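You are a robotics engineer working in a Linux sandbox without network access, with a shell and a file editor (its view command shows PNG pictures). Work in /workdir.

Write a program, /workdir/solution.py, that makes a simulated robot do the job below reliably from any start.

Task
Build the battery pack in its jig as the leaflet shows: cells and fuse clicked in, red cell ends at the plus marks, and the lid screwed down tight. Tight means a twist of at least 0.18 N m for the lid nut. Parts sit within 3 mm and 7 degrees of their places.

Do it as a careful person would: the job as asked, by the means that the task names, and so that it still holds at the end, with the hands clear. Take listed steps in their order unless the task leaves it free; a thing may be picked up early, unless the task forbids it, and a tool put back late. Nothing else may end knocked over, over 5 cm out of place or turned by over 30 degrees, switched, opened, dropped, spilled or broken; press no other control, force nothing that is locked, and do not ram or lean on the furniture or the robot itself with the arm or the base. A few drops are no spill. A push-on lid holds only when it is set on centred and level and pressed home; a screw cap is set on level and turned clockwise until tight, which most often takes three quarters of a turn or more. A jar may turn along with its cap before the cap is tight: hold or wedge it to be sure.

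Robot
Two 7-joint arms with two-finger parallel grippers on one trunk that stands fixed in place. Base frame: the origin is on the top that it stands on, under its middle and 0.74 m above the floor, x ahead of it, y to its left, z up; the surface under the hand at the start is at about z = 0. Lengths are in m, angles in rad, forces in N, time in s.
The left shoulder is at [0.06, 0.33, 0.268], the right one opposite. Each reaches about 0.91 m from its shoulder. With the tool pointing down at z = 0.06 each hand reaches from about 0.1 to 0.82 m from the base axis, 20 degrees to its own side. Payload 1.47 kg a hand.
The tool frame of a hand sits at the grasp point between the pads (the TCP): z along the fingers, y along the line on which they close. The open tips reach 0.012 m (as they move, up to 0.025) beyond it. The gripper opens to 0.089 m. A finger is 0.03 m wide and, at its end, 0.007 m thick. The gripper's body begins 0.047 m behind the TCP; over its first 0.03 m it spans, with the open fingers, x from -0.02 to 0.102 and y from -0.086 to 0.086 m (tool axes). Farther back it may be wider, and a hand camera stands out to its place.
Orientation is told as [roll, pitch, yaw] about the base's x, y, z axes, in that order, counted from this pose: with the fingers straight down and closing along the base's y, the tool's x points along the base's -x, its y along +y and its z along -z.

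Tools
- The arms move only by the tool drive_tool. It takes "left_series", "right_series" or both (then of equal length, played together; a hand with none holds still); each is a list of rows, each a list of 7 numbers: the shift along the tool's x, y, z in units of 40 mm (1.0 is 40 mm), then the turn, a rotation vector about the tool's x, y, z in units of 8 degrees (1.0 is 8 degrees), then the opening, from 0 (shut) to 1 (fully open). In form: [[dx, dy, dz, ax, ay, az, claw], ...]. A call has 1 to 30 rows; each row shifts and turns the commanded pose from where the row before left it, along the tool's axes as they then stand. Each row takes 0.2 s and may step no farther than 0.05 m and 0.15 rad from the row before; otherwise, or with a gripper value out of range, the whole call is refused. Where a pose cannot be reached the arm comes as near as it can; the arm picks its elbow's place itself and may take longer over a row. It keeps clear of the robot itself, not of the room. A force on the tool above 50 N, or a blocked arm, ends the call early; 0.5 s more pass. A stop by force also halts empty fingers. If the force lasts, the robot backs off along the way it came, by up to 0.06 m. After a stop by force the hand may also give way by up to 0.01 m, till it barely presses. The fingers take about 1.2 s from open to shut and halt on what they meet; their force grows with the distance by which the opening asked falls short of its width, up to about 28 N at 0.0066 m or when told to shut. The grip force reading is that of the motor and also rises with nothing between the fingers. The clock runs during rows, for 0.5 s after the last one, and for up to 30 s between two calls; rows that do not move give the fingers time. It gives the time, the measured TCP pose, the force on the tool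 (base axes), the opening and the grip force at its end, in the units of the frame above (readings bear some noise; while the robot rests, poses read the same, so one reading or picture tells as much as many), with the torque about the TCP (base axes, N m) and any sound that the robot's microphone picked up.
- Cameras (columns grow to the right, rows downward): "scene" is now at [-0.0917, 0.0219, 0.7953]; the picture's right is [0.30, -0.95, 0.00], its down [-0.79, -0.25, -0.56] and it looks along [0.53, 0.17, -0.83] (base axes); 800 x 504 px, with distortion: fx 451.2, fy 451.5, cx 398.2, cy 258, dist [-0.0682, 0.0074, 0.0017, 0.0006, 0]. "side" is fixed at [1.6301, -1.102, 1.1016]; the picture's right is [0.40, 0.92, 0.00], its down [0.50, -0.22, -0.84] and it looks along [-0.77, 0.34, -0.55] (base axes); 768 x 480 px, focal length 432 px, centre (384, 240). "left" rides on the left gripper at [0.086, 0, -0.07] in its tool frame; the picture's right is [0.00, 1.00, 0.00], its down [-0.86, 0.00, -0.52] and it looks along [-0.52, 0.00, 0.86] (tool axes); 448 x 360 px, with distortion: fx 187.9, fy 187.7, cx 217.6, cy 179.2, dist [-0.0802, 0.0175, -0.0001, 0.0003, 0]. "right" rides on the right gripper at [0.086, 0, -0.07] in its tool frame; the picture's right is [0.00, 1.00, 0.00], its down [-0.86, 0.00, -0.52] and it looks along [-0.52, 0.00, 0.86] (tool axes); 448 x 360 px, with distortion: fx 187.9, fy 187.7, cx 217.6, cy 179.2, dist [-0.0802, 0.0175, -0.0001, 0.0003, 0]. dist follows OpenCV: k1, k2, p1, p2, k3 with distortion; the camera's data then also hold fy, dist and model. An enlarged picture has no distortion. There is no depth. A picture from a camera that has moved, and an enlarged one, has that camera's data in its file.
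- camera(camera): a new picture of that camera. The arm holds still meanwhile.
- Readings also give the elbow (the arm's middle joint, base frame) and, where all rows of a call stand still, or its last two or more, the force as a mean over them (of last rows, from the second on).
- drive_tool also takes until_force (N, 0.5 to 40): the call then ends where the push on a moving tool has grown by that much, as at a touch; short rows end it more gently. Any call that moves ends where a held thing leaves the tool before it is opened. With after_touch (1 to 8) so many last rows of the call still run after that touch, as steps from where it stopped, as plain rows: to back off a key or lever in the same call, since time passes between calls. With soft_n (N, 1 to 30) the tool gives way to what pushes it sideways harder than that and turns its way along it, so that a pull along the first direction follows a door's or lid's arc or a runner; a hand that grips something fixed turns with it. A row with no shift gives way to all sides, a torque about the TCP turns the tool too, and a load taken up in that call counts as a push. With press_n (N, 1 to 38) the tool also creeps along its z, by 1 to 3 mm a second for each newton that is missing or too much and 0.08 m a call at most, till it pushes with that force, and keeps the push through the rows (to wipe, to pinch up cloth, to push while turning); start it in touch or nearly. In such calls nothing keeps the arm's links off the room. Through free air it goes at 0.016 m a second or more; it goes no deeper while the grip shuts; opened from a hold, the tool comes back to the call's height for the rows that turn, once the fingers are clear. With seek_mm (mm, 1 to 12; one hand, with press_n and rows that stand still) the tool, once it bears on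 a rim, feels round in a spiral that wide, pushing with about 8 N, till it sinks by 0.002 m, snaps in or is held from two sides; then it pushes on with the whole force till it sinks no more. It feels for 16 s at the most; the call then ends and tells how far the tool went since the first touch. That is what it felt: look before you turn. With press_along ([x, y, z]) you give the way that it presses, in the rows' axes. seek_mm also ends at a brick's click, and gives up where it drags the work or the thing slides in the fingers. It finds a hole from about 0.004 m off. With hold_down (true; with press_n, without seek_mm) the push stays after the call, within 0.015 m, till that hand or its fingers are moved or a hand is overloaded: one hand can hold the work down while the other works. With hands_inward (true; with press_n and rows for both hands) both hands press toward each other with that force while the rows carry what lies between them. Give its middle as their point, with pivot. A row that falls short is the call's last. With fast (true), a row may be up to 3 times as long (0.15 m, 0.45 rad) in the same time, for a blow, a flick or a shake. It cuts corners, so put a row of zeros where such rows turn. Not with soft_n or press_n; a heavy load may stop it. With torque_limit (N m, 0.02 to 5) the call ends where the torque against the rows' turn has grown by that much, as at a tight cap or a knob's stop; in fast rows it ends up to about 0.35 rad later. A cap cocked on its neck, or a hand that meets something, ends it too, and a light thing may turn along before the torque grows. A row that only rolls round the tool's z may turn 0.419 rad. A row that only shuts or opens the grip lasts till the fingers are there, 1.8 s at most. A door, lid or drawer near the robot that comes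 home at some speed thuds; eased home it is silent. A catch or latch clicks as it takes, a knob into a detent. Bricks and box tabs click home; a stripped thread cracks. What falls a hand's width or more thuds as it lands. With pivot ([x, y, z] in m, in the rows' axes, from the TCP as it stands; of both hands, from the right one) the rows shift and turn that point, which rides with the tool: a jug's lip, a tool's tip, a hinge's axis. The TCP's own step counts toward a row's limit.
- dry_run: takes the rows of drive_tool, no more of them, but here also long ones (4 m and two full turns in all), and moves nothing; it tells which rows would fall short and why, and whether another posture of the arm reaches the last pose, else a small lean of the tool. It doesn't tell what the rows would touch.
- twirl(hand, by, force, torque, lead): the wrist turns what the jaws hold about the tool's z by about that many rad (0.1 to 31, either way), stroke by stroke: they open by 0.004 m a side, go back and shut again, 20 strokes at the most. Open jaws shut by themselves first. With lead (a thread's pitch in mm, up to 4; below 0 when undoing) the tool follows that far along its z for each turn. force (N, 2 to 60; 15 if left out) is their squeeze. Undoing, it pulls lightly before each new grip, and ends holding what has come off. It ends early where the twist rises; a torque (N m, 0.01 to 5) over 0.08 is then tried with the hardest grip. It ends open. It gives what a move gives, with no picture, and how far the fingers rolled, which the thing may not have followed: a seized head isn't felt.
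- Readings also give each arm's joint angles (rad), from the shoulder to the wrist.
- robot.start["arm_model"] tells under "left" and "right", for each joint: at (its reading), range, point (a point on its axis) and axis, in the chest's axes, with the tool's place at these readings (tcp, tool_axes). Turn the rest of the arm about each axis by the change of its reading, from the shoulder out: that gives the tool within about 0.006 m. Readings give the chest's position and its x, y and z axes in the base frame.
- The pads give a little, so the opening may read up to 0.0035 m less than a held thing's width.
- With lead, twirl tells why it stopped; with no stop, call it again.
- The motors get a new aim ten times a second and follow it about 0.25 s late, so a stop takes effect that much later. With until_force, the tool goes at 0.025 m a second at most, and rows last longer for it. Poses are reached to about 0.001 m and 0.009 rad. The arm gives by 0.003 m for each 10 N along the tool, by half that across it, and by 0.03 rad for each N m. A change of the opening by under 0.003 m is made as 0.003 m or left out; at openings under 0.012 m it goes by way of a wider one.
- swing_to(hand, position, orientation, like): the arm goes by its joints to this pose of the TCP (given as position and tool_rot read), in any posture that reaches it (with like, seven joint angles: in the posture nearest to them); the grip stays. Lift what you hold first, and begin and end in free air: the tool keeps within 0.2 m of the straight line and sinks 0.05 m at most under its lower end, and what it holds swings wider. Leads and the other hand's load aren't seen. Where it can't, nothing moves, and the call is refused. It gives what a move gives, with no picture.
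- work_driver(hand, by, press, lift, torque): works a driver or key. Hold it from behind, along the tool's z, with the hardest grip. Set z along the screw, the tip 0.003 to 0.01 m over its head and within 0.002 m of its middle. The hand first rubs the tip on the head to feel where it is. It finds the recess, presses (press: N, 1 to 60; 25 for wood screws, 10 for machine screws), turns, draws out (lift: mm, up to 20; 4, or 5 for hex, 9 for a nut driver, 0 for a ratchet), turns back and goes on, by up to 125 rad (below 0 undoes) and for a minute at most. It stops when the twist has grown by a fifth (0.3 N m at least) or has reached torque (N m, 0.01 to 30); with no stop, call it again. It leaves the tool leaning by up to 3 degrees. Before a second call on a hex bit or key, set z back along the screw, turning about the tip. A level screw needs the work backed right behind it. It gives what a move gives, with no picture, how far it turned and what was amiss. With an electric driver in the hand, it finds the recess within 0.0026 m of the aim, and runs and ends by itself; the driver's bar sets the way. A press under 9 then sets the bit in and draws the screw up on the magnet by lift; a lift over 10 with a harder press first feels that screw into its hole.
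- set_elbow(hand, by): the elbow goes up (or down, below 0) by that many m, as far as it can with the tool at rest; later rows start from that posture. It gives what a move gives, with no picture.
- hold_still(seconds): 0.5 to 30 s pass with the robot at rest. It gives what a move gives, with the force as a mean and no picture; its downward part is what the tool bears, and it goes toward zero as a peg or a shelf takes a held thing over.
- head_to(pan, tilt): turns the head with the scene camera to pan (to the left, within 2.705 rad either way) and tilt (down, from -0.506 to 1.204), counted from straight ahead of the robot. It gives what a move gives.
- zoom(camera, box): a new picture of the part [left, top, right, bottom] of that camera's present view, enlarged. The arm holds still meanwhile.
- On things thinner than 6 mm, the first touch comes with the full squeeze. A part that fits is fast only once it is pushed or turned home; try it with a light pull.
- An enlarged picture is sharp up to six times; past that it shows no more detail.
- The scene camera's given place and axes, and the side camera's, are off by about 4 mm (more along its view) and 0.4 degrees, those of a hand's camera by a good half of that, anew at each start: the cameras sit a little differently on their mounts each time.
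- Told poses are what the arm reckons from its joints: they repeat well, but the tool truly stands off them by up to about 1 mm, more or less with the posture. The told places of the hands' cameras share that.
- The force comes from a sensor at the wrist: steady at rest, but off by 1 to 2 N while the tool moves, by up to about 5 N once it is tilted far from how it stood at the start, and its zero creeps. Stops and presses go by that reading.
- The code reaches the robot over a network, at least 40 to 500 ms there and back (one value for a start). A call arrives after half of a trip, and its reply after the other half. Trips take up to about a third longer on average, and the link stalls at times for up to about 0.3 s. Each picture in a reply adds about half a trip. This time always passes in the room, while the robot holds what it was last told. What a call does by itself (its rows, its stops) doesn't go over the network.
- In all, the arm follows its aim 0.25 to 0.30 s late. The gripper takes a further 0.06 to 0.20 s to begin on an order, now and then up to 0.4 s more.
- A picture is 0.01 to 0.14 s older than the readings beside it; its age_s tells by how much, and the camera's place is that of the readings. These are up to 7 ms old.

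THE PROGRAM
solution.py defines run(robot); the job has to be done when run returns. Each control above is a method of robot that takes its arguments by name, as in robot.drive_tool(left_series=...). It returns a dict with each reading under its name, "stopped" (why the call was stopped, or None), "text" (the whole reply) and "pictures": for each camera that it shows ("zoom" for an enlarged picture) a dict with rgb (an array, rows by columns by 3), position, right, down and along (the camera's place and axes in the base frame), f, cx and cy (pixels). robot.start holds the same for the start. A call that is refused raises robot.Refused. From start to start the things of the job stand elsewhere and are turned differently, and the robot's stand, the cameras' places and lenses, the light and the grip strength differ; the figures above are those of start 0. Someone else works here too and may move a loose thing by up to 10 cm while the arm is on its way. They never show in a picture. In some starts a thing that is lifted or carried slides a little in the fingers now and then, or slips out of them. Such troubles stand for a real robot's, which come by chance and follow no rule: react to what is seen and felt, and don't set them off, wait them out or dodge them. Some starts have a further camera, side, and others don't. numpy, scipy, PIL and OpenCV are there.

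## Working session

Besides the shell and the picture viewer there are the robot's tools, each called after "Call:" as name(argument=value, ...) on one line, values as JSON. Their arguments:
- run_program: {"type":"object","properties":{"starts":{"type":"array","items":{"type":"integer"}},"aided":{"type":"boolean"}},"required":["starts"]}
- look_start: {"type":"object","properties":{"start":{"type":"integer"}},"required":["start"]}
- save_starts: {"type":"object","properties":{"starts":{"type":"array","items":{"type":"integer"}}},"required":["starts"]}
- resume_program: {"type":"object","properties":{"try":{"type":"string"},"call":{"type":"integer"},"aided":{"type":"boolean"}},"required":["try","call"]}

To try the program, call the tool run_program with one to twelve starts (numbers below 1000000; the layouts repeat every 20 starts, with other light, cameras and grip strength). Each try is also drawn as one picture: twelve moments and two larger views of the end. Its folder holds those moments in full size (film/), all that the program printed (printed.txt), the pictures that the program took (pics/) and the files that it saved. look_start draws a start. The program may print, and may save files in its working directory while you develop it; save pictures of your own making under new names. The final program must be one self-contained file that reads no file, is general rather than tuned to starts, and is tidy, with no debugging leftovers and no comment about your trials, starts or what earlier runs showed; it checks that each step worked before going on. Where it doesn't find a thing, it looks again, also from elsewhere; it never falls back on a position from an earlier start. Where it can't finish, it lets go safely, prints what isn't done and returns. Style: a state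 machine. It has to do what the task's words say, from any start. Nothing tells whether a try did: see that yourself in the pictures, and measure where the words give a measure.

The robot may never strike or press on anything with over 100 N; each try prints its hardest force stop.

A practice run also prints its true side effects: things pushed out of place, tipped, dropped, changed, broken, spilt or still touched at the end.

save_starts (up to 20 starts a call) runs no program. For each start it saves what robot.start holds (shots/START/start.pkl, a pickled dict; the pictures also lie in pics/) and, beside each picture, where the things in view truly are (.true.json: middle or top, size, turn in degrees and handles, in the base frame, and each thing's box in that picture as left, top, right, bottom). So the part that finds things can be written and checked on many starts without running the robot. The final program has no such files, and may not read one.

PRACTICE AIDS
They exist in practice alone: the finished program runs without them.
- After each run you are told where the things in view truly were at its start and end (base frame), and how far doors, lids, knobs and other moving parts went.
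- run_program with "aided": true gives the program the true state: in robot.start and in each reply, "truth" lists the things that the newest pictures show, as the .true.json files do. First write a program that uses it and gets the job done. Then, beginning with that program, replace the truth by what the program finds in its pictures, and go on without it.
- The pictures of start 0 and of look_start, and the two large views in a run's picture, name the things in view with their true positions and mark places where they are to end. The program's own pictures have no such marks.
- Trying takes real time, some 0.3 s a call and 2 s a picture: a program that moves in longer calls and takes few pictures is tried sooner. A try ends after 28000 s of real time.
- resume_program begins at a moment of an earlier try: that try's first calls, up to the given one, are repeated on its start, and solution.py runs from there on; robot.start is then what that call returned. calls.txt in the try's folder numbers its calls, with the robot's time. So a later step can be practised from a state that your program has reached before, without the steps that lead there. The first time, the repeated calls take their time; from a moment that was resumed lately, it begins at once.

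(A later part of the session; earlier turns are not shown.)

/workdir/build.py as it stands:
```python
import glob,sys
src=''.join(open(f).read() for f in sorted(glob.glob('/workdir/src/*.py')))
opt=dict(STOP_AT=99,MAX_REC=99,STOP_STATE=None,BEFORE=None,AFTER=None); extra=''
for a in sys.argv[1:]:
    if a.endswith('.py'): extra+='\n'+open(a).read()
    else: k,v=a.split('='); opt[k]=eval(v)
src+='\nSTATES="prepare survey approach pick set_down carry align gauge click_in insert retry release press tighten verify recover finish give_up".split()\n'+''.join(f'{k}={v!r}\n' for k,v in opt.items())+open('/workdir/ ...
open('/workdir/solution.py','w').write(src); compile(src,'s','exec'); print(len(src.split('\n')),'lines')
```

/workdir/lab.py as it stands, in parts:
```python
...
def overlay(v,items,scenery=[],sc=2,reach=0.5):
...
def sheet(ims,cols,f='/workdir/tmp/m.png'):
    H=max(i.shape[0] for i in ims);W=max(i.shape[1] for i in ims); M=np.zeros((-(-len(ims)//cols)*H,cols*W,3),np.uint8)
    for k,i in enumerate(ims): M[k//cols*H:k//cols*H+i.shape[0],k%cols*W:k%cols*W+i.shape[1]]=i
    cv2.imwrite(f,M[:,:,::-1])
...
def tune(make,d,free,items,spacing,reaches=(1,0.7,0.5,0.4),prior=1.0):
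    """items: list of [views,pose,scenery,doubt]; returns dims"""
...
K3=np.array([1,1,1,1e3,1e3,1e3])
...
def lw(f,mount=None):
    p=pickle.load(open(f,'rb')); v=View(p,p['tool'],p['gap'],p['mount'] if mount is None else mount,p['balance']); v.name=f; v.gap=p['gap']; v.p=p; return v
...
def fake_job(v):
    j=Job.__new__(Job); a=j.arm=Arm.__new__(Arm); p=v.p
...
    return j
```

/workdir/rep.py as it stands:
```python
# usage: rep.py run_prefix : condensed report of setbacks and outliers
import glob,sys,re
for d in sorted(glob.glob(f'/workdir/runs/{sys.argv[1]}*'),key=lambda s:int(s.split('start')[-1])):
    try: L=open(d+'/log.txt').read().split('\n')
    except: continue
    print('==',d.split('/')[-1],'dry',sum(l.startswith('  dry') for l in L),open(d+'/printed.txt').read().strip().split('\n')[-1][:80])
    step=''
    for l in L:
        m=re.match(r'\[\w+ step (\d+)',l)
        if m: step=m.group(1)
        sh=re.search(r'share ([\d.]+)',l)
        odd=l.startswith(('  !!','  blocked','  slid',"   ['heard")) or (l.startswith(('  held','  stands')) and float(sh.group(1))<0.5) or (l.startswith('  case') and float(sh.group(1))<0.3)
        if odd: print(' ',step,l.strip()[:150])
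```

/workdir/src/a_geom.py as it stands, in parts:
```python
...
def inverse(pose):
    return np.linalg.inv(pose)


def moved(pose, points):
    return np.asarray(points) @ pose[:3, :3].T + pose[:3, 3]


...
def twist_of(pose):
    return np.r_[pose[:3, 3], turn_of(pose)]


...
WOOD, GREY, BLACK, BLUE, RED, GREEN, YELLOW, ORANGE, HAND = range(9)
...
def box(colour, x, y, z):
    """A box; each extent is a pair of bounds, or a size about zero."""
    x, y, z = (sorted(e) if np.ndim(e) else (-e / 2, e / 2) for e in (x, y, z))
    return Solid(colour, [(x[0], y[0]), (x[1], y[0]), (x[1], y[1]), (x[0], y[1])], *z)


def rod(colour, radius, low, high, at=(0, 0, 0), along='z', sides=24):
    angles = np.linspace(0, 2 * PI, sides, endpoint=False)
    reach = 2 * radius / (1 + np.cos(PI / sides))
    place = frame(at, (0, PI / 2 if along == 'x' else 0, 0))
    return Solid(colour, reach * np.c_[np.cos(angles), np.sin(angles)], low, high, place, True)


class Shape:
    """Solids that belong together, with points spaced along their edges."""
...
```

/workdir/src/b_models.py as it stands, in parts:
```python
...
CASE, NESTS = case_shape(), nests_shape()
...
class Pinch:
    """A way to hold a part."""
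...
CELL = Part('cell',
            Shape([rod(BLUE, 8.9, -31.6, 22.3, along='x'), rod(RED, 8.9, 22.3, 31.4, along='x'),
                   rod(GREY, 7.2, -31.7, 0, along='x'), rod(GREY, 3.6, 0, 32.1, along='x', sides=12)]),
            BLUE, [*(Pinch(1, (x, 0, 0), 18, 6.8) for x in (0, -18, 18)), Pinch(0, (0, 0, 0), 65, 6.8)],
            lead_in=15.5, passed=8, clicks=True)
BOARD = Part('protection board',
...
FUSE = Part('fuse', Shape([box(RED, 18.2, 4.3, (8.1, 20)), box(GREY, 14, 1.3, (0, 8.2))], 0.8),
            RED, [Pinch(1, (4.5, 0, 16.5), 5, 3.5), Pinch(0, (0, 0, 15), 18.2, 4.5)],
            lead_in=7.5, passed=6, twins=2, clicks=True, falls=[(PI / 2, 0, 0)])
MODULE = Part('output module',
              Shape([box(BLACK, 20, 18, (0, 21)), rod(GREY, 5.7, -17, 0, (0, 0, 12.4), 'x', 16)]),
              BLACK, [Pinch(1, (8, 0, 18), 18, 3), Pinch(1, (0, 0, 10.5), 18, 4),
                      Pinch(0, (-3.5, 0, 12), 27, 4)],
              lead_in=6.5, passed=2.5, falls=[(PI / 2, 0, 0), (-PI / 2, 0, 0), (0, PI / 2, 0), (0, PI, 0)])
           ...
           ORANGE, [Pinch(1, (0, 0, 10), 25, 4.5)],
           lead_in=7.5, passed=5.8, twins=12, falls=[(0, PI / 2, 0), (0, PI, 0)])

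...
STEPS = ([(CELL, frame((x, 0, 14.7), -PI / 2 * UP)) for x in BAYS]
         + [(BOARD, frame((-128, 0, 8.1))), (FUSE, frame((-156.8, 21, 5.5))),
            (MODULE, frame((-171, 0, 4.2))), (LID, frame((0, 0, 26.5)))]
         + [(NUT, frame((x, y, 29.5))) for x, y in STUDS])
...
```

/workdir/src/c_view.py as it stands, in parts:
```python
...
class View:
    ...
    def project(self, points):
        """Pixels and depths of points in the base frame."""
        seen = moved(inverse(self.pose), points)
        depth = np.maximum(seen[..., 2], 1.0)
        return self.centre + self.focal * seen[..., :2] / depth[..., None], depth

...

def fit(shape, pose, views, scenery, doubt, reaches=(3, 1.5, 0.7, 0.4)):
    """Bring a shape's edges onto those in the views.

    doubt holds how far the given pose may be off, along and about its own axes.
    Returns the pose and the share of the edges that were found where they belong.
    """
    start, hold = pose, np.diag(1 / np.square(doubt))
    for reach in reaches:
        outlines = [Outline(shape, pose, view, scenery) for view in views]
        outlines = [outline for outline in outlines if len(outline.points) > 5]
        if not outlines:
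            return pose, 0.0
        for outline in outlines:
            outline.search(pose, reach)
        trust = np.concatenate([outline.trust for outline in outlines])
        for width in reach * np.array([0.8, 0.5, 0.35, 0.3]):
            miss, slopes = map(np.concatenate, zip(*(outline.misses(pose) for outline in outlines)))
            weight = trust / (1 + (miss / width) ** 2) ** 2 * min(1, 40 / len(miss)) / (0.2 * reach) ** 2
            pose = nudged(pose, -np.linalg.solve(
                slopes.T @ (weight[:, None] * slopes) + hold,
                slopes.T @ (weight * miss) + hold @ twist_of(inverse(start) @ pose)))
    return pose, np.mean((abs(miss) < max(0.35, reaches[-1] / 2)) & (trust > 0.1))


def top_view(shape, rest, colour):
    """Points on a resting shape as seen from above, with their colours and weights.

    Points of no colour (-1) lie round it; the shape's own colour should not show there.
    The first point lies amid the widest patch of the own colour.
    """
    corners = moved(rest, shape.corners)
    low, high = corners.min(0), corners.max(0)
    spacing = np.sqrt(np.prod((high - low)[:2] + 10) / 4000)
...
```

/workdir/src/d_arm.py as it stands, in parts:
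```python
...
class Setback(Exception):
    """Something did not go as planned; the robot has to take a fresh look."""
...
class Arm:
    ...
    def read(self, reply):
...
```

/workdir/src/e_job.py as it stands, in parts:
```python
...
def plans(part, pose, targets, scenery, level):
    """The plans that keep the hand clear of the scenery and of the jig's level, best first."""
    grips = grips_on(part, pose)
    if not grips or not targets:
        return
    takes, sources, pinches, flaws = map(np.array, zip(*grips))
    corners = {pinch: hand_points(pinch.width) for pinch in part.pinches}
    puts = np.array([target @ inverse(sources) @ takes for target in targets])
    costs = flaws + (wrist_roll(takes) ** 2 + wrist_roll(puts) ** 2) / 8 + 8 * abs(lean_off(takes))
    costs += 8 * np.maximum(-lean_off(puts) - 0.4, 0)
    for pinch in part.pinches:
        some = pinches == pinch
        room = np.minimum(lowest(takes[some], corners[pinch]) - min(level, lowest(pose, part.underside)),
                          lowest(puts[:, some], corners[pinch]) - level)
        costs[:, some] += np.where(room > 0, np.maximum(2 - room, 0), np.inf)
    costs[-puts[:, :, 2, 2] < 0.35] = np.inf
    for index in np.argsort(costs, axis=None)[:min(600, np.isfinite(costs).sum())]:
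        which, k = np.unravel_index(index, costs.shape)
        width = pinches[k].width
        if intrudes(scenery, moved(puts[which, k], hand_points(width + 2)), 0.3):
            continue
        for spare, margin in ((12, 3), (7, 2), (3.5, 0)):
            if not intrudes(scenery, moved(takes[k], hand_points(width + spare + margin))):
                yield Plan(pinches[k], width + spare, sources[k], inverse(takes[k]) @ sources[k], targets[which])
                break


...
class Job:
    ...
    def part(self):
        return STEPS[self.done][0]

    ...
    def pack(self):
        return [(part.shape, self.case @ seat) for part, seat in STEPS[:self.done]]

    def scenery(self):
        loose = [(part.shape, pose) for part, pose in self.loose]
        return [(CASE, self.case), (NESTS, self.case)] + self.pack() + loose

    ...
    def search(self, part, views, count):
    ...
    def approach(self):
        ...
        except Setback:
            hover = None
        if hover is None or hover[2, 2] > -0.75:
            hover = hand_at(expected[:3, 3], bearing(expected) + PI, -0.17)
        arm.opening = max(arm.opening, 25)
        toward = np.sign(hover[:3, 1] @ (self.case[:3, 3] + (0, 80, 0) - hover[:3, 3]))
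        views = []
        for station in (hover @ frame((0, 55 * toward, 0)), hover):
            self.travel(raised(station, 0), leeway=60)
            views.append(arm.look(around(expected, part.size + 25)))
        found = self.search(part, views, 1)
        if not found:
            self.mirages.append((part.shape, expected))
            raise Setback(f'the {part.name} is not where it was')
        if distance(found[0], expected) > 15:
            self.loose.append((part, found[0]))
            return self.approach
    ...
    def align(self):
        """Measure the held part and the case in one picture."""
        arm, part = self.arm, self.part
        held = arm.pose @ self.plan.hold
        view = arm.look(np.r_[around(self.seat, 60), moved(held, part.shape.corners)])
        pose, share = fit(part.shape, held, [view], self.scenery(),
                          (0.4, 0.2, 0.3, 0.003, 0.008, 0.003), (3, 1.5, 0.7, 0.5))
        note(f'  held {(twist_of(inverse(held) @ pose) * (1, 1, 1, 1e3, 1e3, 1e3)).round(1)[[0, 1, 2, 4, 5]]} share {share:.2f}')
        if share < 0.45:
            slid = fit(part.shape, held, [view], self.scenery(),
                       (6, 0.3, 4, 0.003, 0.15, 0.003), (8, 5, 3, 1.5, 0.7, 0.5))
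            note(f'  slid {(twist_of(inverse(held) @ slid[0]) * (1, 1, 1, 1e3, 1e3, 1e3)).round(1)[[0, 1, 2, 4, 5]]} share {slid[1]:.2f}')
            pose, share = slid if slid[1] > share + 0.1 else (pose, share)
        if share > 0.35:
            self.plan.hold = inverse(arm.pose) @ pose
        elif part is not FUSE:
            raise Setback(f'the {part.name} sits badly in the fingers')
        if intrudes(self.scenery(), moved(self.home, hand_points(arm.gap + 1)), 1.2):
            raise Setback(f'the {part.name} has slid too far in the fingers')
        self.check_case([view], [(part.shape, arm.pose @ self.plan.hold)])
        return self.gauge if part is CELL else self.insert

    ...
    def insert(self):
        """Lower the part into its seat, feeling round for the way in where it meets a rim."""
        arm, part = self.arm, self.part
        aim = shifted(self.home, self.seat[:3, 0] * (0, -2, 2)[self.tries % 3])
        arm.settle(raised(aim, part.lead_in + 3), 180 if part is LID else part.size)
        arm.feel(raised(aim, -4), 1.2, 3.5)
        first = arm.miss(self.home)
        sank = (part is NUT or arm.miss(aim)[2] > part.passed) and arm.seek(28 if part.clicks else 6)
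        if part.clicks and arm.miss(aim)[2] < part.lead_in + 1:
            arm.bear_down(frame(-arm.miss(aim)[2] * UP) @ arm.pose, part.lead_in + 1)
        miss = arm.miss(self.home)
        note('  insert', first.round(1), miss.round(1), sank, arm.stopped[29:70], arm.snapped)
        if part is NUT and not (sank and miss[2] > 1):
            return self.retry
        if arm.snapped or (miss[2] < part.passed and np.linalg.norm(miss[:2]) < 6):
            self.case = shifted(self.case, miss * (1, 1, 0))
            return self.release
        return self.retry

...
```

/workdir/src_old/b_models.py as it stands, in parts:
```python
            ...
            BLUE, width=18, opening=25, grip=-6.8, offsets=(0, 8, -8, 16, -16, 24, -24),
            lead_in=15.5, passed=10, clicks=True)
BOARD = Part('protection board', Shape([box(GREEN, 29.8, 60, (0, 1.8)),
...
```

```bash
        arm.go(raised(self.home, self.part.lead_in + 6), 4)
        self.tries += 1
        if self.tries > 3:
            raise Setback(f'the {self.part.name} does not go in')
        return self.align

    def release(self):
        self.arm.ease()
        self.arm.let_go()
        if self.part is NUT:
            return self.tighten
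        return self.press if self.part.clicks and not self.arm.snapped else self.verify

    def press(self):
        """Press on the part with shut fingers: that brings it home and tells how high it stands."""
        arm, part = self.arm, self.part
        touch = self.upright_grip((part.pinches[0].centre[0], 0, part.shape.corners[:, 2].max()))
        self.pressed = True
        self.rise()
        arm.grip(0)
        self.travel(touch)
        height = arm.lower(raised(touch, -3), 16, 1.2, 4) - 3
        if part.clicks and not arm.snapped and height < part.passed + 1:
            arm.bear_down(touch, part.passed + 1)
            arm.ease()
            height = arm.miss(touch)[2]
        note(f'  pressed {height:.1f} {arm.snapped}')
        arm.go(raised(touch, 18), 5)
        arm.grip(part.pinches[0].width + 8)
        if not -2.8 < height < (3.5 if arm.snapped else 2.2):
            raise Setback(f'the {part.name} is not down in its seat')
        return self.verify

    def tighten(self):
        """Turn the nut down with the hand upright over it."""
        arm, pinch = self.arm, NUT.pinches[0]
        grip = self.upright_grip((0, 0, pinch.centre[2] - pinch.depth + NUT_START))
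        self.pressed = True
        arm.opening = pinch.width + 13
        self.travel(grip)
        if not self.standing(NUT_START) and not self.standing(0):
            raise Setback('the nut is not on its stud')
        arm.lower(grip, 14, 3, 5)
        for _ in range(4):
            reply = self.robot.twirl(hand='left', by=31.0, force=20, torque=NUT_TORQUE, lead=1.0)
            arm.read(reply)
            note('  twirl', reply['text'].split('rolled')[-1].replace('\n', ' ')[:90], (arm.pose - grip)[:3, 3].round(1))
            if arm.stopped:
                break
        tight = 'torque asked' in arm.stopped
        arm.go(raised(arm.pose, 25), 6)
        arm.go(raised(arm.pose, 75))
        arm.swing(raised(grip, 100))
        arm.go(raised(grip, 26))
        if not tight:
            raise Setback('the nut did not get tight')
        return self.verify

    def verify(self):
        if not self.standing(0):
            if self.pressed:
                raise Setback(f'the {self.part.name} is not in its seat')
            return self.press
        note(f'step {self.done + 1} {self.part.name} done')
        self.done += 1
        self.setbacks = self.stopovers = 0
        self.pressed = self.arm.snapped = False
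        return self.approach if self.done < len(STEPS) else self.finish

    def withdraw(self):
        """Put down what the hand holds where it was taken, unless it has clicked in, and lift the hand clear."""
        arm = self.arm
        if arm.held and not arm.snapped:
            self.travel(self.plan.take)
            arm.lower(raised(self.plan.take, -1), 14, 1.2, 4)
        if arm.pose[2, 3] < 140:
            arm.let_go()
            arm.go(raised(arm.pose, 170 - arm.pose[2, 3]))

    def recover(self):
        self.withdraw()
        return self.survey

    def finish(self):
        self.withdraw()
        print('The pack is built.')

    def give_up(self):
        try:
            self.withdraw()
        except (Setback, self.robot.Refused) as setback:
            print(setback)
        print('Not done:', ', '.join(part.name for part, _ in STEPS[self.done:]))


def run(robot):
    Job(robot).run()
E
sed -i 's/STATES="[^"]*"/STATES="prepare survey approach pick set_down carry align gauge click_in insert retry release press tighten verify recover finish give_up"/' build.py
python3 - <<'E'
s=open('/workdir/hook.py').read()
s=s.replace("hold=j.hold, source=j.source,","hold=j.plan and j.plan.hold, source=j.plan and j.plan.source, setbacks=j.setbacks, pinch=j.plan and j.part.pinches.count(j.plan.pinch) and j.part.pinches.index(j.plan.pinch), nests={p.name: q for p, q in j.nests.items()},")
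open('/workdir/hook.py','w').write(s)
s=open('/workdir/lab.py').read()
a=s.index('def fake_job')
s=s[:a]+'''def fake_job(v):
    j=Job.__new__(Job); a=j.arm=Arm.__new__(Arm); p=v.p
    a.pose,a.gap,a.opening,a.held,a.mount,a.balance=v.tool,p['gap'],p['gap'],None,p['mount'],p['balance']; a.reaches=lambda *x:True; a.snapped=False
    j.case,j.done,j.setbacks,j.tries=p['case'],p['done'],p.get('setbacks',0),0; j.loose=[(PARTS[n],q) for n,q in p['loose']]
    j.nests={PARTS[n]:q for n,q in p.get('nests',{}).items()}; j.mirages=[]; j.pressed=False; j.stopovers=0
    j.plan=Plan(j.part.pinches[0],0,p['source'],p['hold'],None)
    return j
'''
open('/workdir/lab.py','w').write(s)
open('/workdir/x_resume.py','w').write('''# resume helper: restore what the job knew
import base64
def BEFORE(job):
    p=pickle.loads(base64.b64decode(KNOWN)); arm=job.arm; names={q.name:q for q,_ in STEPS}
    job.state_name='resume'; arm.meet_camera(); arm.mount,arm.balance=p['mount'],p['balance']; arm.opening=arm.gap
    job.case,job.done=p['case'],p['done']+SKIP; job.loose=[(names[n],q) for n,q in p['loose']]
    job.setbacks=p.get('setbacks',0); job.nests={names[n]:q for n,q in p.get('nests',{}).items()}
    job.plan=Plan(job.part.pinches[p.get('pinch') or 0],30,p['source'],p['hold'],job.seat if p['case'] is not None else None)
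    if HELD: arm.held=job.plan.pinch; arm.opening=0
    job.prepare=getattr(job,FIRST)
''')
E
cat > t26.py <<'E'
from lab import *
for f in sorted(glob.glob('runs/022_start1/out/*approach.pkl'))[::2]:
    v=lw(f); j=fake_job(v); t=time.time(); print(j.part.name,end=' '); j.choose_plan(v.p['source']); print('    %.1f s'%(time.time()-t), (inverse(TIPS)@inverse(v.tool)@j.plan.take@TIPS)[:3,:3].diagonal().round(2), round(lowest(j.plan.take,hand_points(j.plan.opening))-j.case[2,3],1))
E
python3 build.py && python3 t26.py
```

```text
1408 lines
cell   plan to [615. 150.  24.] pinch 0 open 25 hold [ 0.   0.  -6.8] z [-0. -0. -1.] [ 0.  0. -1.]
    0.0 s [0.99 1.   0.99] 0.5
cell   plan to [582. 151.  23.] pinch 0 open 30 hold [ 0.  -0.  -4.8] z [ 0.17 -0.   -0.99] [-0.   -0.17 -0.99]
    0.0 s [1. 1. 1.] 1.7
cell   plan to [550. 150.  24.] pinch 0 open 25 hold [ 0.   0.  -6.8] z [-0. -0. -1.] [ 0.  0. -1.]
    0.0 s [0.99 1.   0.99] 0.9
cell   plan to [517. 150.  24.] pinch 0 open 30 hold [ 0.   0.  -4.8] z [ 0.17  0.   -0.99] [ 0.    0.17 -0.99]
    0.0 s [1. 1. 1.] 0.5
cell   plan to [484. 150.  24.] pinch 0 open 25 hold [ 0.   0.  -6.8] z [-0.  0. -1.] [ 0. -0. -1.]
    0.0 s [0.99 1.   0.99] 1.1
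cell   plan to [451. 150.  24.] pinch 0 open 25 hold [ 0.  -0.  -6.8] z [-0.  0. -1.] [ 0.  0. -1.]
    0.0 s [0.99 1.   0.99] 1.7
cell   plan to [418. 149.  24.] pinch 0 open 25 hold [ 0.  -0.  -6.8] z [-0.  0. -1.] [ 0.  0. -1.]
    0.0 s [0.99 1.   0.99] 1.8
cell   plan to [385. 149.  24.] pinch 0 open 30 hold [ 0.  -0.  -6.8] z [-0.  0. -1.] [ 0.  0. -1.]
    0.0 s [0.99 1.   0.99] 2.9
protection board   plan to [350. 149.  17.] pinch 0 open 34 hold [-0.  0.  8.] z [ 0.  0. -1.] [ 0.  0. -1.]
    0.0 s [1. 1. 1.] 14.8
fuse   plan to [321. 170.  15.] pinch 0 open 17 hold [-9.6 -0.  10.7] z [ 0.32  0.   -0.95] [ 0.32 -0.   -0.95]
    0.1 s [0.99 1.   0.99] 10.4
output module   plan to [307. 149.  13.] pinch 0 open 30 hold [-8.  0. 15.] z [ 0.  0. -1.] [ 0.  0. -1.]
    0.0 s [1. 1. 1.] 16.2
lid   plan to [478. 149.  35.] pinch 0 open 26 hold [ 0.  0. 18.] z [-0.  0. -1.] [-0.  0. -1.]
    0.0 s [1. 1. 1.] 23.7
nut   plan to [302. 184.  38.] pinch 0 open 37 hold [1.7 0.  5.4] z [-0.16 -0.05 -0.99] [-0.17  0.   -0.99]
    0.1 s [1. 1. 1.] 3.0
nut   plan to [654. 116.  38.] pinch 0 open 37 hold [1.7 0.  5.4] z [-0.17  0.01 -0.99] [-0.17  0.   -0.99]
    0.0 s [1. 1. 1.] 3.1
nut   plan to [652. 184.  39.] pinch 0 open 37 hold [ 1.7 -0.   5.4] z [-0.13  0.11 -0.99] [-0.17 -0.   -0.99]
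    0.0 s [0.99 1.   0.99] 2.7
nut   plan to [300. 120.  38.] pinch 0 open 37 hold [ 3.2 -0.   6.3] z [-0.32  0.01 -0.95] [-0.32  0.   -0.95]
    0.0 s [1. 1. 1.] 1.5
```

```bash
cd /workdir && sed -i 's/np.where(room > 0, np.maximum(2 - room, 0), np.inf)/np.where(room > 0, np.maximum(1 - room \/ 2, 0), np.inf)/; s/self.travel(raised(station, 0), leeway=60)/self.travel(station, leeway=60)/; s/arm.bear_down(frame(-arm.miss(aim)\[2\] \* UP) @ arm.pose,/arm.bear_down(raised(arm.pose, -arm.miss(aim)[2]),/' src/e_job.py && python3 build.py MAX_REC=2
```

```text
1408 lines
```

Call:
run_program(starts=[3,5])

```text
start 3: the program ran to its end; ended at 1730 s after 872 calls; force stops 0; side effects: none; picture: runs/026_start3/film.png
truly, at the start (base frame, m): protection board middle [0.232, 0.105, 0.023], turned 180.0 degrees; output module middle [0.213, 0.185, 0.019], turned -180.0 degrees; battery case lid middle [0.487, 0.3, 0.031], turned -180.0 degrees; pack cell middle [0.747, 0.334, 0.017], turned -90.0 degrees; pack cell middle [0.747, 0.297, 0.017], turned 90.0 degrees; pack cell middle [0.747, 0.26, 0.017], turned 90.0 degrees; pack cell middle [0.747, 0.223, 0.017], turned -90.0 degrees; pack cell middle [0.747, 0.186, 0.017], turned 90.0 degrees; pack cell middle [0.747, 0.149, 0.017], turned -90.0 degrees; pack cell middle [0.747, 0.112, 0.017], turned -90.0 degrees; pack cell middle [0.747, 0.075, 0.017], turned 90.0 degrees; lid nut middle [0.242, 0.33, 0.016], turned -180.0 degrees; lid nut middle [0.18, 0.33, 0.016], turned -180.0 degrees; lid nut middle [0.242, 0.265, 0.016], turned -180.0 degrees; lid nut middle [0.18, 0.265, 0.016], turned -180.0 degrees; battery pack leaflet middle [0.44, -0.091, 0.133], turned 178.0 degrees
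truly, at the end (base frame, m): protection board middle [0.347, 0.154, 0.024], turned 179.0 degrees; output module middle [0.301, 0.154, 0.023], turned 180.0 degrees; battery case lid middle [0.476, 0.153, 0.05], turned 180.0 degrees; pack cell middle [0.382, 0.153, 0.023], turned 179.0 degrees; pack cell middle [0.415, 0.153, 0.023], turned 179.0 degrees; pack cell middle [0.448, 0.153, 0.023], turned 180.0 degrees; pack cell middle [0.481, 0.153, 0.023], turned 180.0 degrees; pack cell middle [0.547, 0.152, 0.023], turned 179.0 degrees; pack cell middle [0.613, 0.152, 0.023], turned 179.0 degrees; pack cell middle [0.58, 0.152, 0.023], turned -180.0 degrees; pack cell middle [0.514, 0.152, 0.023], turned 180.0 degrees; pack fuse middle [0.319, 0.175, 0.024], turned 180.0 degrees; lid nut middle [0.651, 0.117, 0.045], turned 168.0 degrees; lid nut middle [0.299, 0.12, 0.045], turned 122.0 degrees; lid nut middle [0.299, 0.188, 0.045], turned 124.0 degrees; lid nut middle [0.651, 0.185, 0.045], turned -162.0 degrees
The pack is built.
clock 1730.3 calls 872 pictures 77

start 5: the program ran to its end; ended at 1636 s after 883 calls; force stops 0; side effects: none; picture: runs/026_start5/film.png
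truly, at the start (base frame, m): protection board middle [0.232, 0.105, 0.023], turned -180.0 degrees; output module middle [0.213, 0.185, 0.019], turned -180.0 degrees; battery case lid middle [0.487, 0.3, 0.031], turned -180.0 degrees; pack cell middle [0.747, 0.335, 0.017], turned -90.0 degrees; pack cell middle [0.747, 0.298, 0.017], turned 90.0 degrees; pack cell middle [0.747, 0.261, 0.017], turned 90.0 degrees; pack cell middle [0.747, 0.224, 0.017], turned -90.0 degrees; pack cell middle [0.747, 0.187, 0.017], turned 90.0 degrees; pack cell middle [0.747, 0.15, 0.017], turned -90.0 degrees; pack cell middle [0.747, 0.113, 0.017], turned -90.0 degrees; pack cell middle [0.747, 0.076, 0.017], turned 90.0 degrees; pack fuse middle [0.167, 0.105, 0.02], turned -180.0 degrees; lid nut middle [0.242, 0.33, 0.016], turned -180.0 degrees; lid nut middle [0.18, 0.33, 0.016], turned -180.0 degrees; lid nut middle [0.242, 0.265, 0.016], turned -180.0 degrees; lid nut middle [0.18, 0.265, 0.016], turned -180.0 degrees
truly, at the end (base frame, m): protection board middle [0.342, 0.15, 0.024], turned 180.0 degrees; output module middle [0.296, 0.15, 0.023], turned 180.0 degrees; battery case lid middle [0.47, 0.15, 0.05], turned -180.0 degrees; pack cell middle [0.377, 0.15, 0.024], turned -180.0 degrees; pack cell middle [0.41, 0.15, 0.023], turned 180.0 degrees; pack cell middle [0.443, 0.15, 0.023], turned -180.0 degrees; pack cell middle [0.509, 0.15, 0.023], turned 180.0 degrees; pack cell middle [0.575, 0.15, 0.023], turned -180.0 degrees; pack cell middle [0.608, 0.15, 0.023], turned -180.0 degrees; pack cell middle [0.542, 0.15, 0.023], turned -180.0 degrees; pack cell middle [0.476, 0.15, 0.023], turned 180.0 degrees; pack fuse middle [0.313, 0.171, 0.024],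 turned -180.0 degrees; lid nut middle [0.646, 0.116, 0.045], turned 174.0 degrees; lid nut middle [0.294, 0.116, 0.045], turned 151.0 degrees; lid nut middle [0.294, 0.184, 0.045], turned -128.0 degrees; lid nut middle [0.646, 0.184, 0.045], turned -172.0 degrees
step 2: the part slipped out of the fingers
step 14: the nut sits badly in the fingers
The pack is built.
clock 1635.8 calls 883 pictures 94
```

```bash
cd /workdir; for s in 3 5; do grep -E "gauge|bore|insert|blocked|no contact|pressed|slid|!!|heard|dry" runs/026_start$s/log.txt | cut -c1-190; echo; done
```

```text
  gauge 2.3:0.0 2.0:0.0 1.3:0.0 0.5:0.1 0.6:0.1 -1.0:-0.0 -1.2:1.4
  bore 12.0:0 10.6:0 9.4:0 8.2:0 7.2:4 7.1:4 6.4:6 4.8:6 4.6:8 1.9:5 0.3:6 [ 0.1 -0.3] True
  gauge 3.3:-0.0 2.2:-0.1 1.0:0.2 1.0:0.2 0.2:0.4 -0.1:1.7
  bore 11.9:0 11.1:-0 9.9:-0 9.0:2 8.6:4 8.1:6 [ 0.6 -0.5] False
  blocked [ 0.6 -0.5  8.1]
  gauge 2.2:-0.0 2.3:0.0 1.6:0.1 0.6:0.2 0.5:0.2 -1.1:0.1 -1.0:1.6
  bore 11.6:0 10.5:-0 9.2:-0 8.5:0 7.7:3 7.3:5 6.5:6 5.5:6 5.3:8 4.7:12 3.1:9 0.3:8 [ 0.6 -0.4] True
  gauge 2.3:0.0 2.4:0.0 1.2:0.0 0.3:-0.0 0.4:0.1 -0.6:0.3 -1.9:0.2 -1.8:0.2 -1.9:2.1
  bore 11.6:0 10.3:0 9.1:-0 7.0:1 6.6:2 5.8:4 5.3:6 4.1:7 1.9:6 0.4:4 [0.6 0.3] True
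  gauge 3.7:-0.0 2.6:-0.1 1.5:0.1 1.3:0.1 0.1:-0.0 -0.7:0.1 -0.6:0.1 -1.6:0.2 -2.3:0.9 -2.3:1.4
  bore 11.5:0 10.3:0 9.1:0 7.6:0 6.8:3 6.3:4 5.5:6 4.4:7 2.5:6 2.4:8 0.1:7 [ 0.3 -0. ] True
  gauge 2.3:-0.1 2.4:-0.2 1.5:-0.1 0.7:0.1 -0.3:0.1 -0.1:0.1 -1.2:0.0 -1.7:1.2
  bore 11.7:0 10.6:0 9.4:0 8.1:0 6.7:2 6.3:5 6.2:6 5.7:7 5.7:9 3.7:8 1.7:6 1.6:10 -0.1:9 [ 0.4 -0.3] True
  gauge 2.5:-0.1 2.7:-0.1 1.5:0.0 0.4:-0.1 0.6:-0.1 -0.7:-0.2 -1.6:-0.0 -1.6:-0.2 -1.6:2.1
  bore 11.9:0 10.3:0 9.0:0 8.0:0 6.7:1 6.3:2 6.0:5 5.6:6 4.7:8 4.6:12 2.3:8 -0.6:6 [0.2 0.1] True
  gauge 2.6:-0.0 2.7:-0.1 1.5:0.1 0.4:0.1 0.5:0.1 -0.6:0.1 -1.5:0.3 -2.6:0.3 -2.6:0.3 -2.9:2.0
  bore 11.1:0 10.0:0 8.7:0 7.5:3 7.0:5 6.5:7 5.5:9 5.5:11 4.3:11 0.4:6 [ 0.7 -0. ] True
  gauge 3.5:-0.0 2.0:0.0 1.1:0.0 1.2:-0.0 0.0:-0.0 -0.7:1.7
  bore 12.1:0 10.4:-0 8.9:0 7.8:1 7.1:4 6.8:6 5.6:6 5.6:9 2.4:6 1.4:6 [0.1 0. ] True
  insert [ 0.3 -0.3  5.5] [-1.9  1.6 -0.4] False  False
  bore 0.7:1 [0. 0.] True
  insert [ 0.6 -0.   7.3] [ 1.3 -0.2  0.7] True  it sank and bears again, or is held from True
  slid [-3.9 -0.1 -3.8 94.8 -0.2] share 0.80
  insert [-0.2  0.1  2.4] [-0.2  0.1  2.4] False  the force on the tool changed by as much False
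  insert [ 0.3 -0.4 -0.5] [ 0.3 -0.4 -0.5] False : the force on the tool changed by as muc False
  insert [-0.2  0.4  4.7] [ 0.5 -1.3  4.6] True  it sank and bears again, or is held from False
  insert [0.9 0.3 4.2] [-1.1 -0.3  4. ] True  it sank and bears again, or is held from False
  insert [ 0.6 -0.   4.3] [-1.  -0.6  4. ] False  False
  blocked [-1.  -0.6  4. ]
  insert [-1.8  0.2  9.9] [-1.2 -0.6  2.7] True  it sank and bears again, or is held from False
  insert [-0.2 -0.3  3.7] [-2.3  1.5  3.5] False  False
  blocked [-2.3  1.5  3.5]
  insert [-1.5  0.4  3.3] [-1.6  0.1  3.1] True  it sank and bears again, or is held from False

  gauge 3.3:0.2 2.3:-0.1 1.6:-0.2 0.9:0.1 0.1:-0.1 0.2:-0.0 -0.9:0.7 -1.4:1.5
  bore 11.6:0 10.4:0 9.0:0 8.2:2 7.4:4 7.0:6 6.8:7 4.4:5 1.8:4 [ 0.3 -0.1] True
  !! pick Setback('the part slipped out of the fingers') call 88 [746. 115.  53.]
  gauge 2.3:0.1 2.5:0.2 1.0:-0.0 0.0:-0.2 0.2:-0.1 -0.9:0.3 -2.2:-0.2 -2.1:-0.0 -2.3:1.6
  bore 12.3:0 10.9:-0 9.2:0 7.8:1 7.3:3 6.9:4 5.9:6 5.0:7 1.6:3 1.6:6 0.3:6 [0.5 0.1] True
  gauge 2.4:-0.0 2.2:-0.0 0.9:0.2 0.3:-0.3 -0.1:-0.1 -1.0:-0.2 -1.6:0.6 -1.6:0.9 -1.5:2.3
  bore 11.7:0 9.8:0 8.8:0 7.9:1 7.3:3 6.8:5 6.0:6 5.9:10 3.8:7 0.4:4 [-0.1 -0.1] True
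  gauge 2.6:0.1 1.5:0.0 1.6:0.2 0.1:0.1 -0.7:-0.0 -0.5:0.2 -1.7:0.1 -2.1:0.9 -2.1:2.8
  bore 12.6:0 11.2:0 9.6:0 8.0:0 7.1:3 6.3:4 5.4:7 5.4:8 3.2:5 1.7:6 0.1:6 [ 0.3 -0.2] True
  slid [ 2.2 -0.1 -1.9 36.   2.9] share 0.74
  gauge 2.2:0.1 2.4:0.1 1.0:0.1 0.2:0.0 0.4:-0.2 -1.0:-0.1 -1.6:0.2 -1.6:2.0
  bore 12.6:0 11.2:-0 9.4:0 7.9:0 7.0:2 6.1:4 6.0:5 5.3:7 3.2:4 1.5:4 [ 0.5 -0.1] True
  gauge 3.0:-0.2 2.0:-0.2 1.2:-0.0 1.2:0.1 -0.2:-0.2 -1.1:-0.1 -0.9:-0.1 -1.5:1.7
  bore 12.0:0 10.8:0 9.3:0 7.9:0 6.7:2 6.0:3 5.3:6 4.8:6 3.1:5 1.0:4 [0.4 0.1] True
  gauge 3.0:-0.0 2.0:0.1 1.4:0.4 1.5:0.2 -0.1:0.2 -0.9:0.1 -0.8:0.2 -1.8:0.1 -1.9:2.4
  bore 12.0:0 10.9:0 9.6:0 8.2:0 7.0:0 6.5:4 5.8:6 4.7:6 2.6:5 1.7:6 -0.3:5 [0.3 0. ] True
  gauge 3.5:-0.4 2.4:-0.1 1.1:-0.0 0.1:0.0 0.3:-0.1 -0.8:-0.1 -1.4:1.1 -1.4:1.3
  bore 12.2:0 10.2:0 8.5:-0 7.4:0 7.1:2 6.3:4 5.3:6 5.3:9 2.4:4 1.4:6 [ 0.1 -0.3] True
  insert [ 0.5 -0.1  5.9] [-0.3  0.3 -0.4] True  it sank and bears again, or is held from False
  slid [-0.7  0.  -0.3 37.1  0.1] share 0.56
  bore 0.4:1 [0. 0.] True
  insert [ 0.4 -0.   7.9] [-0.8 -0.3  0.4] True  it sank and bears again, or is held from True
  insert [0.8 0.  2.3] [0.8 0.  2.3] False : the force on the tool changed by as muc False
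  insert [ 0.2  0.7 -0.1] [ 0.2  0.7 -0.1] False : the force on the tool changed by as muc False
  insert [-0.3  0.3  3.7] [-0.2  0.2  3.6] True  it sank and bears again, or is held from False
  slid [-0.2  0.1  0.1 -0.9 -0. ] share 0.32
  !! align Setback('the nut sits badly in the fingers') call 693 [661. 121.  81.]
  insert [0.5 0.  8.4] [ 2.1 -0.5  6. ] True  it sank and bears again, or is held from False
  blocked [ 2.1 -0.5  6. ]
  insert [-1.4 -0.2  7.5] [2.1 0.2 5.1] True  it sank and bears again, or is held from False
  insert [-0.1  0.4  5.9] [0.2 0.9 5.3] False  False
  blocked [0.2 0.9 5.3]
  insert [-2.3  0.2  5.1] [-2.4  0.2  4.9] True  it sank and bears again, or is held from False
  insert [-0.8  0.1  3.6] [-3.  -2.2  2.6] False  False
  blocked [-3.  -2.2  2.6]
  insert [-1.9 -0.4 10.3] [-0.6  0.9  2.8] True  it sank and bears again, or is held from False
```

```bash
cd /workdir && cat > t27.py <<'E'
from lab import *
ims=[]
fs=sorted(glob.glob('runs/026_start5/out/*s14_align.pkl'))[:2]+sorted(glob.glob('runs/026_start?/out/*s1[01]_align.pkl'))
for f in fs:
    v=lw(f); j=fake_job(v); held=v.tool@v.p['hold']
    pose,sh=fit(j.part.shape,held,[v],j.scenery(),(.4,.2,.3,.003,.008,.003),(3,1.5,.7,.5))
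    im=overlay(v,[(j.part.shape,pose)],j.scenery(),sc=3); c=(v.project(moved(pose,j.part.shape.corners).mean(0))[0]*3).astype(int)
    ims.append(im[max(0,c[1]-200):c[1]+200,c[0]-200:c[0]+200]); print(f,sh)
sheet(ims,3)
E
python3 t27.py
```

```text
runs/026_start5/out/069_s14_align.pkl 0.3229166666666667
runs/026_start5/out/078_s14_align.pkl 0.5
runs/026_start3/out/045_s10_align.pkl 0.6666666666666666
runs/026_start3/out/049_s11_align.pkl 0.37209302325581395
runs/026_start5/out/052_s10_align.pkl 0.3888888888888889
runs/026_start5/out/056_s11_align.pkl 0.6428571428571429
```

View /workdir/tmp/m.png

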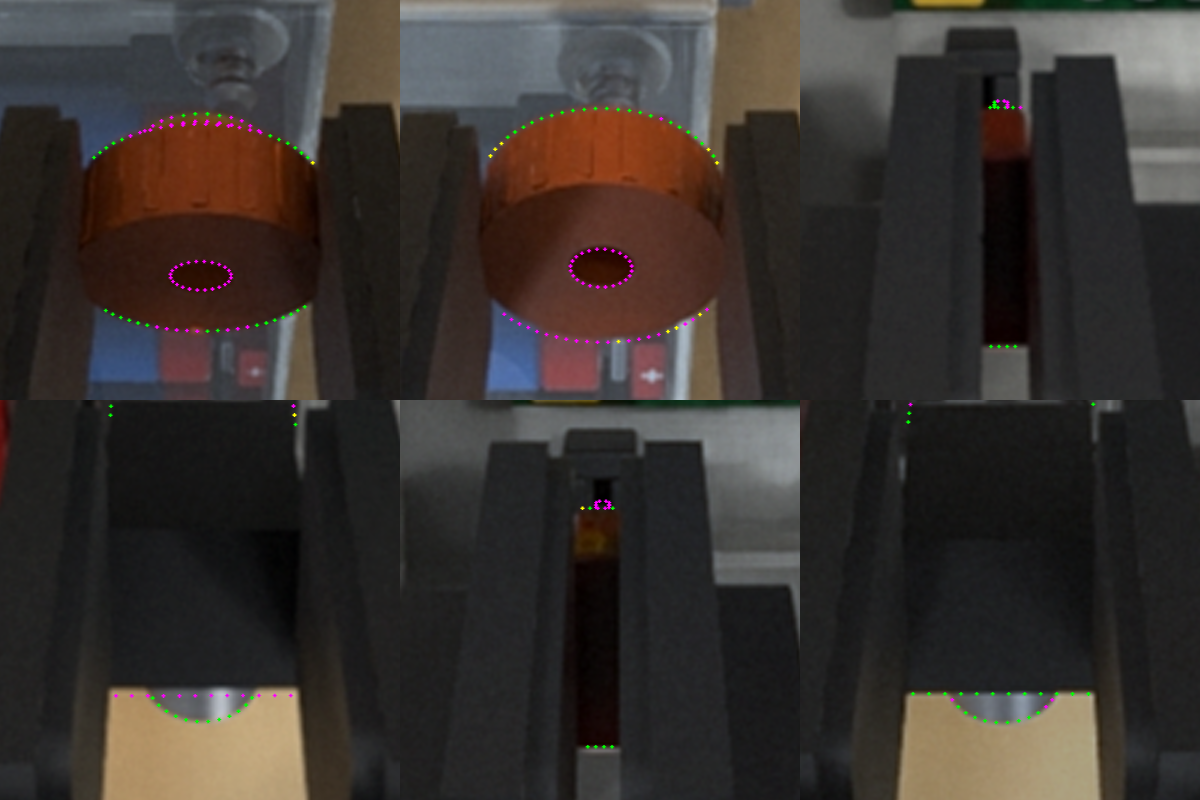

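```bash
cd /workdir && cat > t28.py <<'E'
from lab import *
import lab,re
src=open('src/c_view.py').read(); F=src[src.index('def fit('):src.index('def top_view')]
def variant(n,s):
    g=dict(vars(lab)); exec(F.replace("min(1, 40 / len(miss)) / (0.2 * reach) ** 2",f"min(1, {n} / len(miss)) / max({s}, 0.2 * reach) ** 2"),g); return g['fit']
data=[]
for d in sys.argv[1:]:
  for d in sorted(glob.glob(f'runs/{d}*')):
    L=[l for l in open(d+'/log.txt') if l.startswith(('  gauge','  held'))]
    fs=sorted(glob.glob(d+'/out/*_align.pkl')); k=-1
    for l in L:
        if l.startswith('  held'): k+=1; continue
        v=lw(fs[k]); j=fake_job(v); t=float(l.split()[-1].split(':')[0]); data.append((v,j,t))
def est(fit_,v,j,dh,dc,old=False):
    held=v.tool@v.p['hold']; pose,sh=fit_(CELL.shape,held,[v],j.scenery(),dh,(3,1.5,.7,.5) if old else (6,3,1.5,.7))
    if old and sh<.45:
        s=fit_(CELL.shape,held,[v],j.scenery(),(6,.3,4,.003,.15,.003),(8,5,3,1.5,.7,.5))
        if s[1]>sh+.1: pose,sh=s
    c,s2=fit_(CASE,j.case,[v],j.pack()+[(CELL.shape,pose)],dc,(4,2,1,.5))
    return (inverse(c@STEPS[j.done][1])@pose)[:3,3],sh,s2
base=[est(fit,v,j,(.4,.2,.3,.003,.008,.003),(2,2,1,1e-4,1e-4,.004),True)[0] for v,j,t in data]
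T=np.array([t for v,j,t in data]); print('base',T.mean().round(2),T.std().round(2))
for n,s,dh,dc in((40,0,(.8,.2,.8,.003,.02,.003),(2,2,1,1e-4,1e-4,.004)),(10,.25,(.8,.2,.8,.003,.02,.003),(2,2,1,1e-4,1e-4,.004)),(10,.25,(1.5,.2,1.5,.003,.04,.003),(2,2,1,1e-4,1e-4,.004)),(10,.25,(.4,.2,.4,.003,.02,.003),(2,2,.5,1e-4,1e-4,.004)),(20,.2,(.8,.2,.8,.003,.02,.003),(2,2,1,1e-4,1e-4,.004))):
    f=variant(n,s); E=[est(f,v,j,dh,dc) for v,j,t in data]; R=T+np.array([e[0][0]-b[0] for e,b in zip(E,base)])
    print(n,s,dh[0],dc[2],R.mean().round(2),R.std().round(2),'dz',np.std([e[0][2]-b[2] for e,b in zip(E,base)]).round(2),'shares',min(e[1] for e in E).round(2),min(e[2] for e in E).round(2))
f=variant(10,.25)
for g in sorted(glob.glob('runs/026*/out/*_align.pkl')):
    v=lw(g); j=fake_job(v)
    if j.part is CELL: continue
    held=v.tool@v.p['hold']; o=''
    for dh,re_ in(((.8,.2,.8,.003,.02,.003),(4,2,1)),((4,.3,4,.003,.12,.003),(8,5,3,1.5,1))):
        pose,sh=f(j.part.shape,held,[v],j.scenery(),dh,re_); o+=f'{(twist_of(inverse(held)@pose)*K3).round(1)[[0,2,4]]} {sh:.2f}   '
    print(g[14:16],j.part.name[:6],o)
E
python3 t28.py 026
```

```text
base -1.59 0.63
40 0 0.8 1 -1.81 0.32 dz 0.51 shares 0.75 0.43
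10 0.25 0.8 1 -1.66 0.89 dz 0.48 shares 0.46 0.41
10 0.25 1.5 1 -1.72 0.52 dz 0.44 shares 0.7 0.41
10 0.25 0.4 0.5 -1.64 0.93 dz 0.6 shares 0.43 0.41
20 0.2 0.8 1 -1.7 0.56 dz 0.34 shares 0.73 0.41
3/ protec [ 0.7 -0.4  4.2] 0.66   [ 4.2 -0.4 29.2] 0.46   
3/ fuse [ 0.9 -0.6  9.8] 0.74   [ 0.6 -1.  20.7] 0.75   
3/ output [ 0.3 -0.3  6.6] 0.65   [-3.5 -3.5 86.6] 0.86   
3/ lid [-0.2 -0.2 -3.1] 0.75   [-1.  -0.2 24.4] 0.74   
3/ nut [ 0.1 -0.5 -3.5] 0.56   [-1.1 -1.4 15.2] 0.54   
3/ nut [-0.2 -0.1 -3.9] 0.52   [-1.5 -1.  17.4] 0.52   
3/ nut [ 0.1 -0.5 -3.3] 0.54   [-0.6 -0.9  5.1] 0.54   
3/ nut [ 0.5 -0.9 -0.1] 0.52   [ 0.7 -0.9 -3.7] 0.52   
3/ nut [ 0.2 -0.7 -3.9] 0.48   [-0.5 -1.   1.2] 0.48   
3/ nut [ 0.1 -0.3  0.1] 0.48   [-0.1 -0.4  3.5] 0.49   
5/ protec [ 0.1 -0.   0.8] 0.65   [-0.2 -0.2 21.2] 0.67   
5/ fuse [-0.2 -0.2  6.8] 0.50   [-0.6 -0.3 35.4] 0.56   
5/ output [ 0.8 -0.8 12.2] 0.64   [-3.4 -4.3 48. ] 0.86   
5/ lid [ 0.2 -0.2  0.1] 0.88   [  0.6  -1.5 -35.8] 0.79   
5/ nut [-0.2  0.3  2.9] 0.67   [-0.6  0.  13.1] 0.67   
5/ nut [-0.1  0.1 -1.8] 0.32   [-0.1  0.1 -4.4] 0.33   
5/ nut [ 0.5 -1.1 -3.9] 0.53   [-1.  -2.5 -1.2] 0.54   
5/ nut [-0.  -0.6 -8.3] 0.50   [-1.6 -1.8  3.4] 0.50   
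5/ nut [-0.1 -0.2 -7.6] 0.53   [-1.1 -0.8 -2.2] 0.53   
5/ nut [ 0.3 -0.9 -8.4] 0.52   [ -0.1  -1.2 -14.9] 0.51   
5/ nut [ 0.  -0.1  1.7] 0.56   [-0.4 -0.3 10.3] 0.55   
5/ nut [-0.1  0.6  8.2] 0.49   [-0.1  0.6 18.2] 0.49   
```

```bash
cd /workdir && cat > t29.py <<'E'
from lab import *
def make(d): return [box(BLACK,d['L'],d['W'],(0,d['H'])),rod(GREY,d['r'],d['e'],0,(0,0,d['z']),'x',16)]
d=dict(L=20,W=18,H=21,r=5.7,e=-17,z=12.4); items=[]
for r in sorted(glob.glob('runs/02[256]_start*')):
    fs=sorted(glob.glob(r+'/out/*s11_approach.pkl'))[-2:]
    al=sorted(glob.glob(r+'/out/*s11_align.pkl'))[:1]
    if not al: continue
    vs=[lw(f) for f in fs]; j=fake_job(vs[0]); a=lw(al[0])
    items.append([vs,a.p['source'],j.scenery(),(2,2,.7,1e-3,1e-3,.05)])
    items.append([[a],a.tool@a.p['hold'],fake_job(a).scenery(),(.7,.2,.7,.003,.01,.003)])
    for f in glob.glob(r+'/out/*s11_verify.pkl'):
        v=lw(f); j=fake_job(v); items.append([[v],j.seat,j.scenery(),(1,1,.7,.003,.003,.02)])
s=[it[1] for it in items]
d=tune(make,d,list(d),items,1.5,reaches=(2,1.5,1,.7,.5))
print(np.array([(inverse(a)@it[1])[:3,3] for a,it in zip(s,items)]).round(1).tolist())
E
python3 t29.py
```

```text
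L=19.92 W=17.99 H=19.77 r=5.93 e=-16.36 z=12.20 | med 0.075
[[0.0, -0.0, 1.2], [-0.5, 0.0, 0.5], [0.5, 0.1, 1.6], [0.1, 0.0, 1.2], [-1.0, -0.1, -0.1], [-0.1, -0.3, 0.3], [-0.6, -0.4, 0.3], [-1.1, -0.1, -0.3], [0.1, -0.8, 1.1], [0.1, 0.0, 1.0], [-1.3, -0.3, -0.1], [-0.8, -0.7, 1.3], [-0.3, -0.3, 0.6], [-1.1, -0.0, -0.9], [-0.4, -0.1, 0.6], [0.1, 0.0, 1.1], [-0.8, 0.2, -1.4], [-1.6, -0.2, 1.0]]
```

```bash
cd /workdir && python3 - <<'E'
s=open('src/b_models.py').read()
s=s.replace("Shape([box(BLACK, 20, 18, (0, 21)), rod(GREY, 5.7, -17, 0, (0, 0, 12.4), 'x', 16)])","Shape([box(BLACK, 20, 18, (0, 19.9)), rod(GREY, 5.95, -16.4, 0, (0, 0, 12.2), 'x', 16)])")
s=s.replace("Pinch(1, (0, 0, 10.5), 18, 4)","Pinch(1, (0, 0, 10), 18, 4)").replace("Pinch(0, (-3.5, 0, 12), 27, 4)","Pinch(0, (-3.2, 0, 11), 26.4, 4)").replace("passed=8, clicks","passed=10, clicks").replace("lead_in=7.5, passed=5.8, twins=12","lead_in=7.5, passed=7, twins=12")
open('src/b_models.py','w').write(s)
s=open('src/e_job.py').read()
s=s.replace("(0.4, 0.2, 0.3, 0.003, 0.008, 0.003), (3, 1.5, 0.7, 0.5))","(0.8, 0.2, 0.8, 0.003, 0.02, 0.003), (5, 3, 1.5, 0.7))")
s=s.replace("(6, 0.3, 4, 0.003, 0.15, 0.003), (8, 5, 3, 1.5, 0.7, 0.5))","(6, 0.3, 4, 0.003, 0.15, 0.003), (10, 6, 3, 1.5, 0.7))")
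s=s.replace("""            pose, share = slid if slid[1] > share + 0.1 else (pose, share)
        if share > 0.35:
            self.plan.hold = inverse(arm.pose) @ pose
        elif part is not FUSE:
            raise Setback(f'the {part.name} sits badly in the fingers')
""","""            pose, share = slid if slid[1] > share + 0.2 else (pose, share)
        if share > 0.25:
            self.plan.hold = inverse(arm.pose) @ pose
        elif self.tries:
            raise Setback(f'the {part.name} sits badly in the fingers')
""")
open('src/e_job.py','w').write(s)
open('rep.py','w').write('''# usage: rep.py run_prefix : condensed report of setbacks and outliers
import glob,sys,re
for d in sorted(glob.glob(f'/workdir/runs/{sys.argv[1]}*'),key=lambda s:int(s.split('start')[-1])):
    try: L=open(d+'/log.txt').read().split('\\n')
    except: continue
    print('==',d.split('/')[-1],'dry',sum(l.startswith('  dry') for l in L),open(d+'/printed.txt').read().strip().split('\\n')[-1][:80])
    step=''; prev=''
    for l in L:
        m=re.match(r'\\[\\w+ step (\\d+)',l)
        if m: step=m.group(1)
        sh=re.search(r'share ([\\d.]+)',l)
        odd=l.startswith(('  !!','  slid',"   ['heard",'  pressed','  no contact')) or (l.startswith('  stands') and float(sh.group(1))<0.4) or (l.startswith('  case') and float(sh.group(1))<0.27) or (l.startswith('  bore') and l.endswith('False'))
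        if l.startswith('  plan') and ' pinch 0' not in l: odd=True
        if l.startswith('  held'):
            h=[float(x) for x in re.search(r'\\[(.*)\\]',l).group(1).split()]; odd=max(abs(h[0]),abs(h[2]),abs(h[3])/30)>2.5
        if l.startswith('  blocked') and int(step)<13: odd=True; l=prev
        if odd: print(' ',step,re.sub(' +',' ',l.strip())[:140])
        prev=l
    print('  nut retries',sum(l.startswith('  blocked') for l in L[next((k for k,l in enumerate(L) if 'step 13' in l),len(L)):]))
''')
E
python3 build.py MAX_REC=4
```

```text
1408 lines
```

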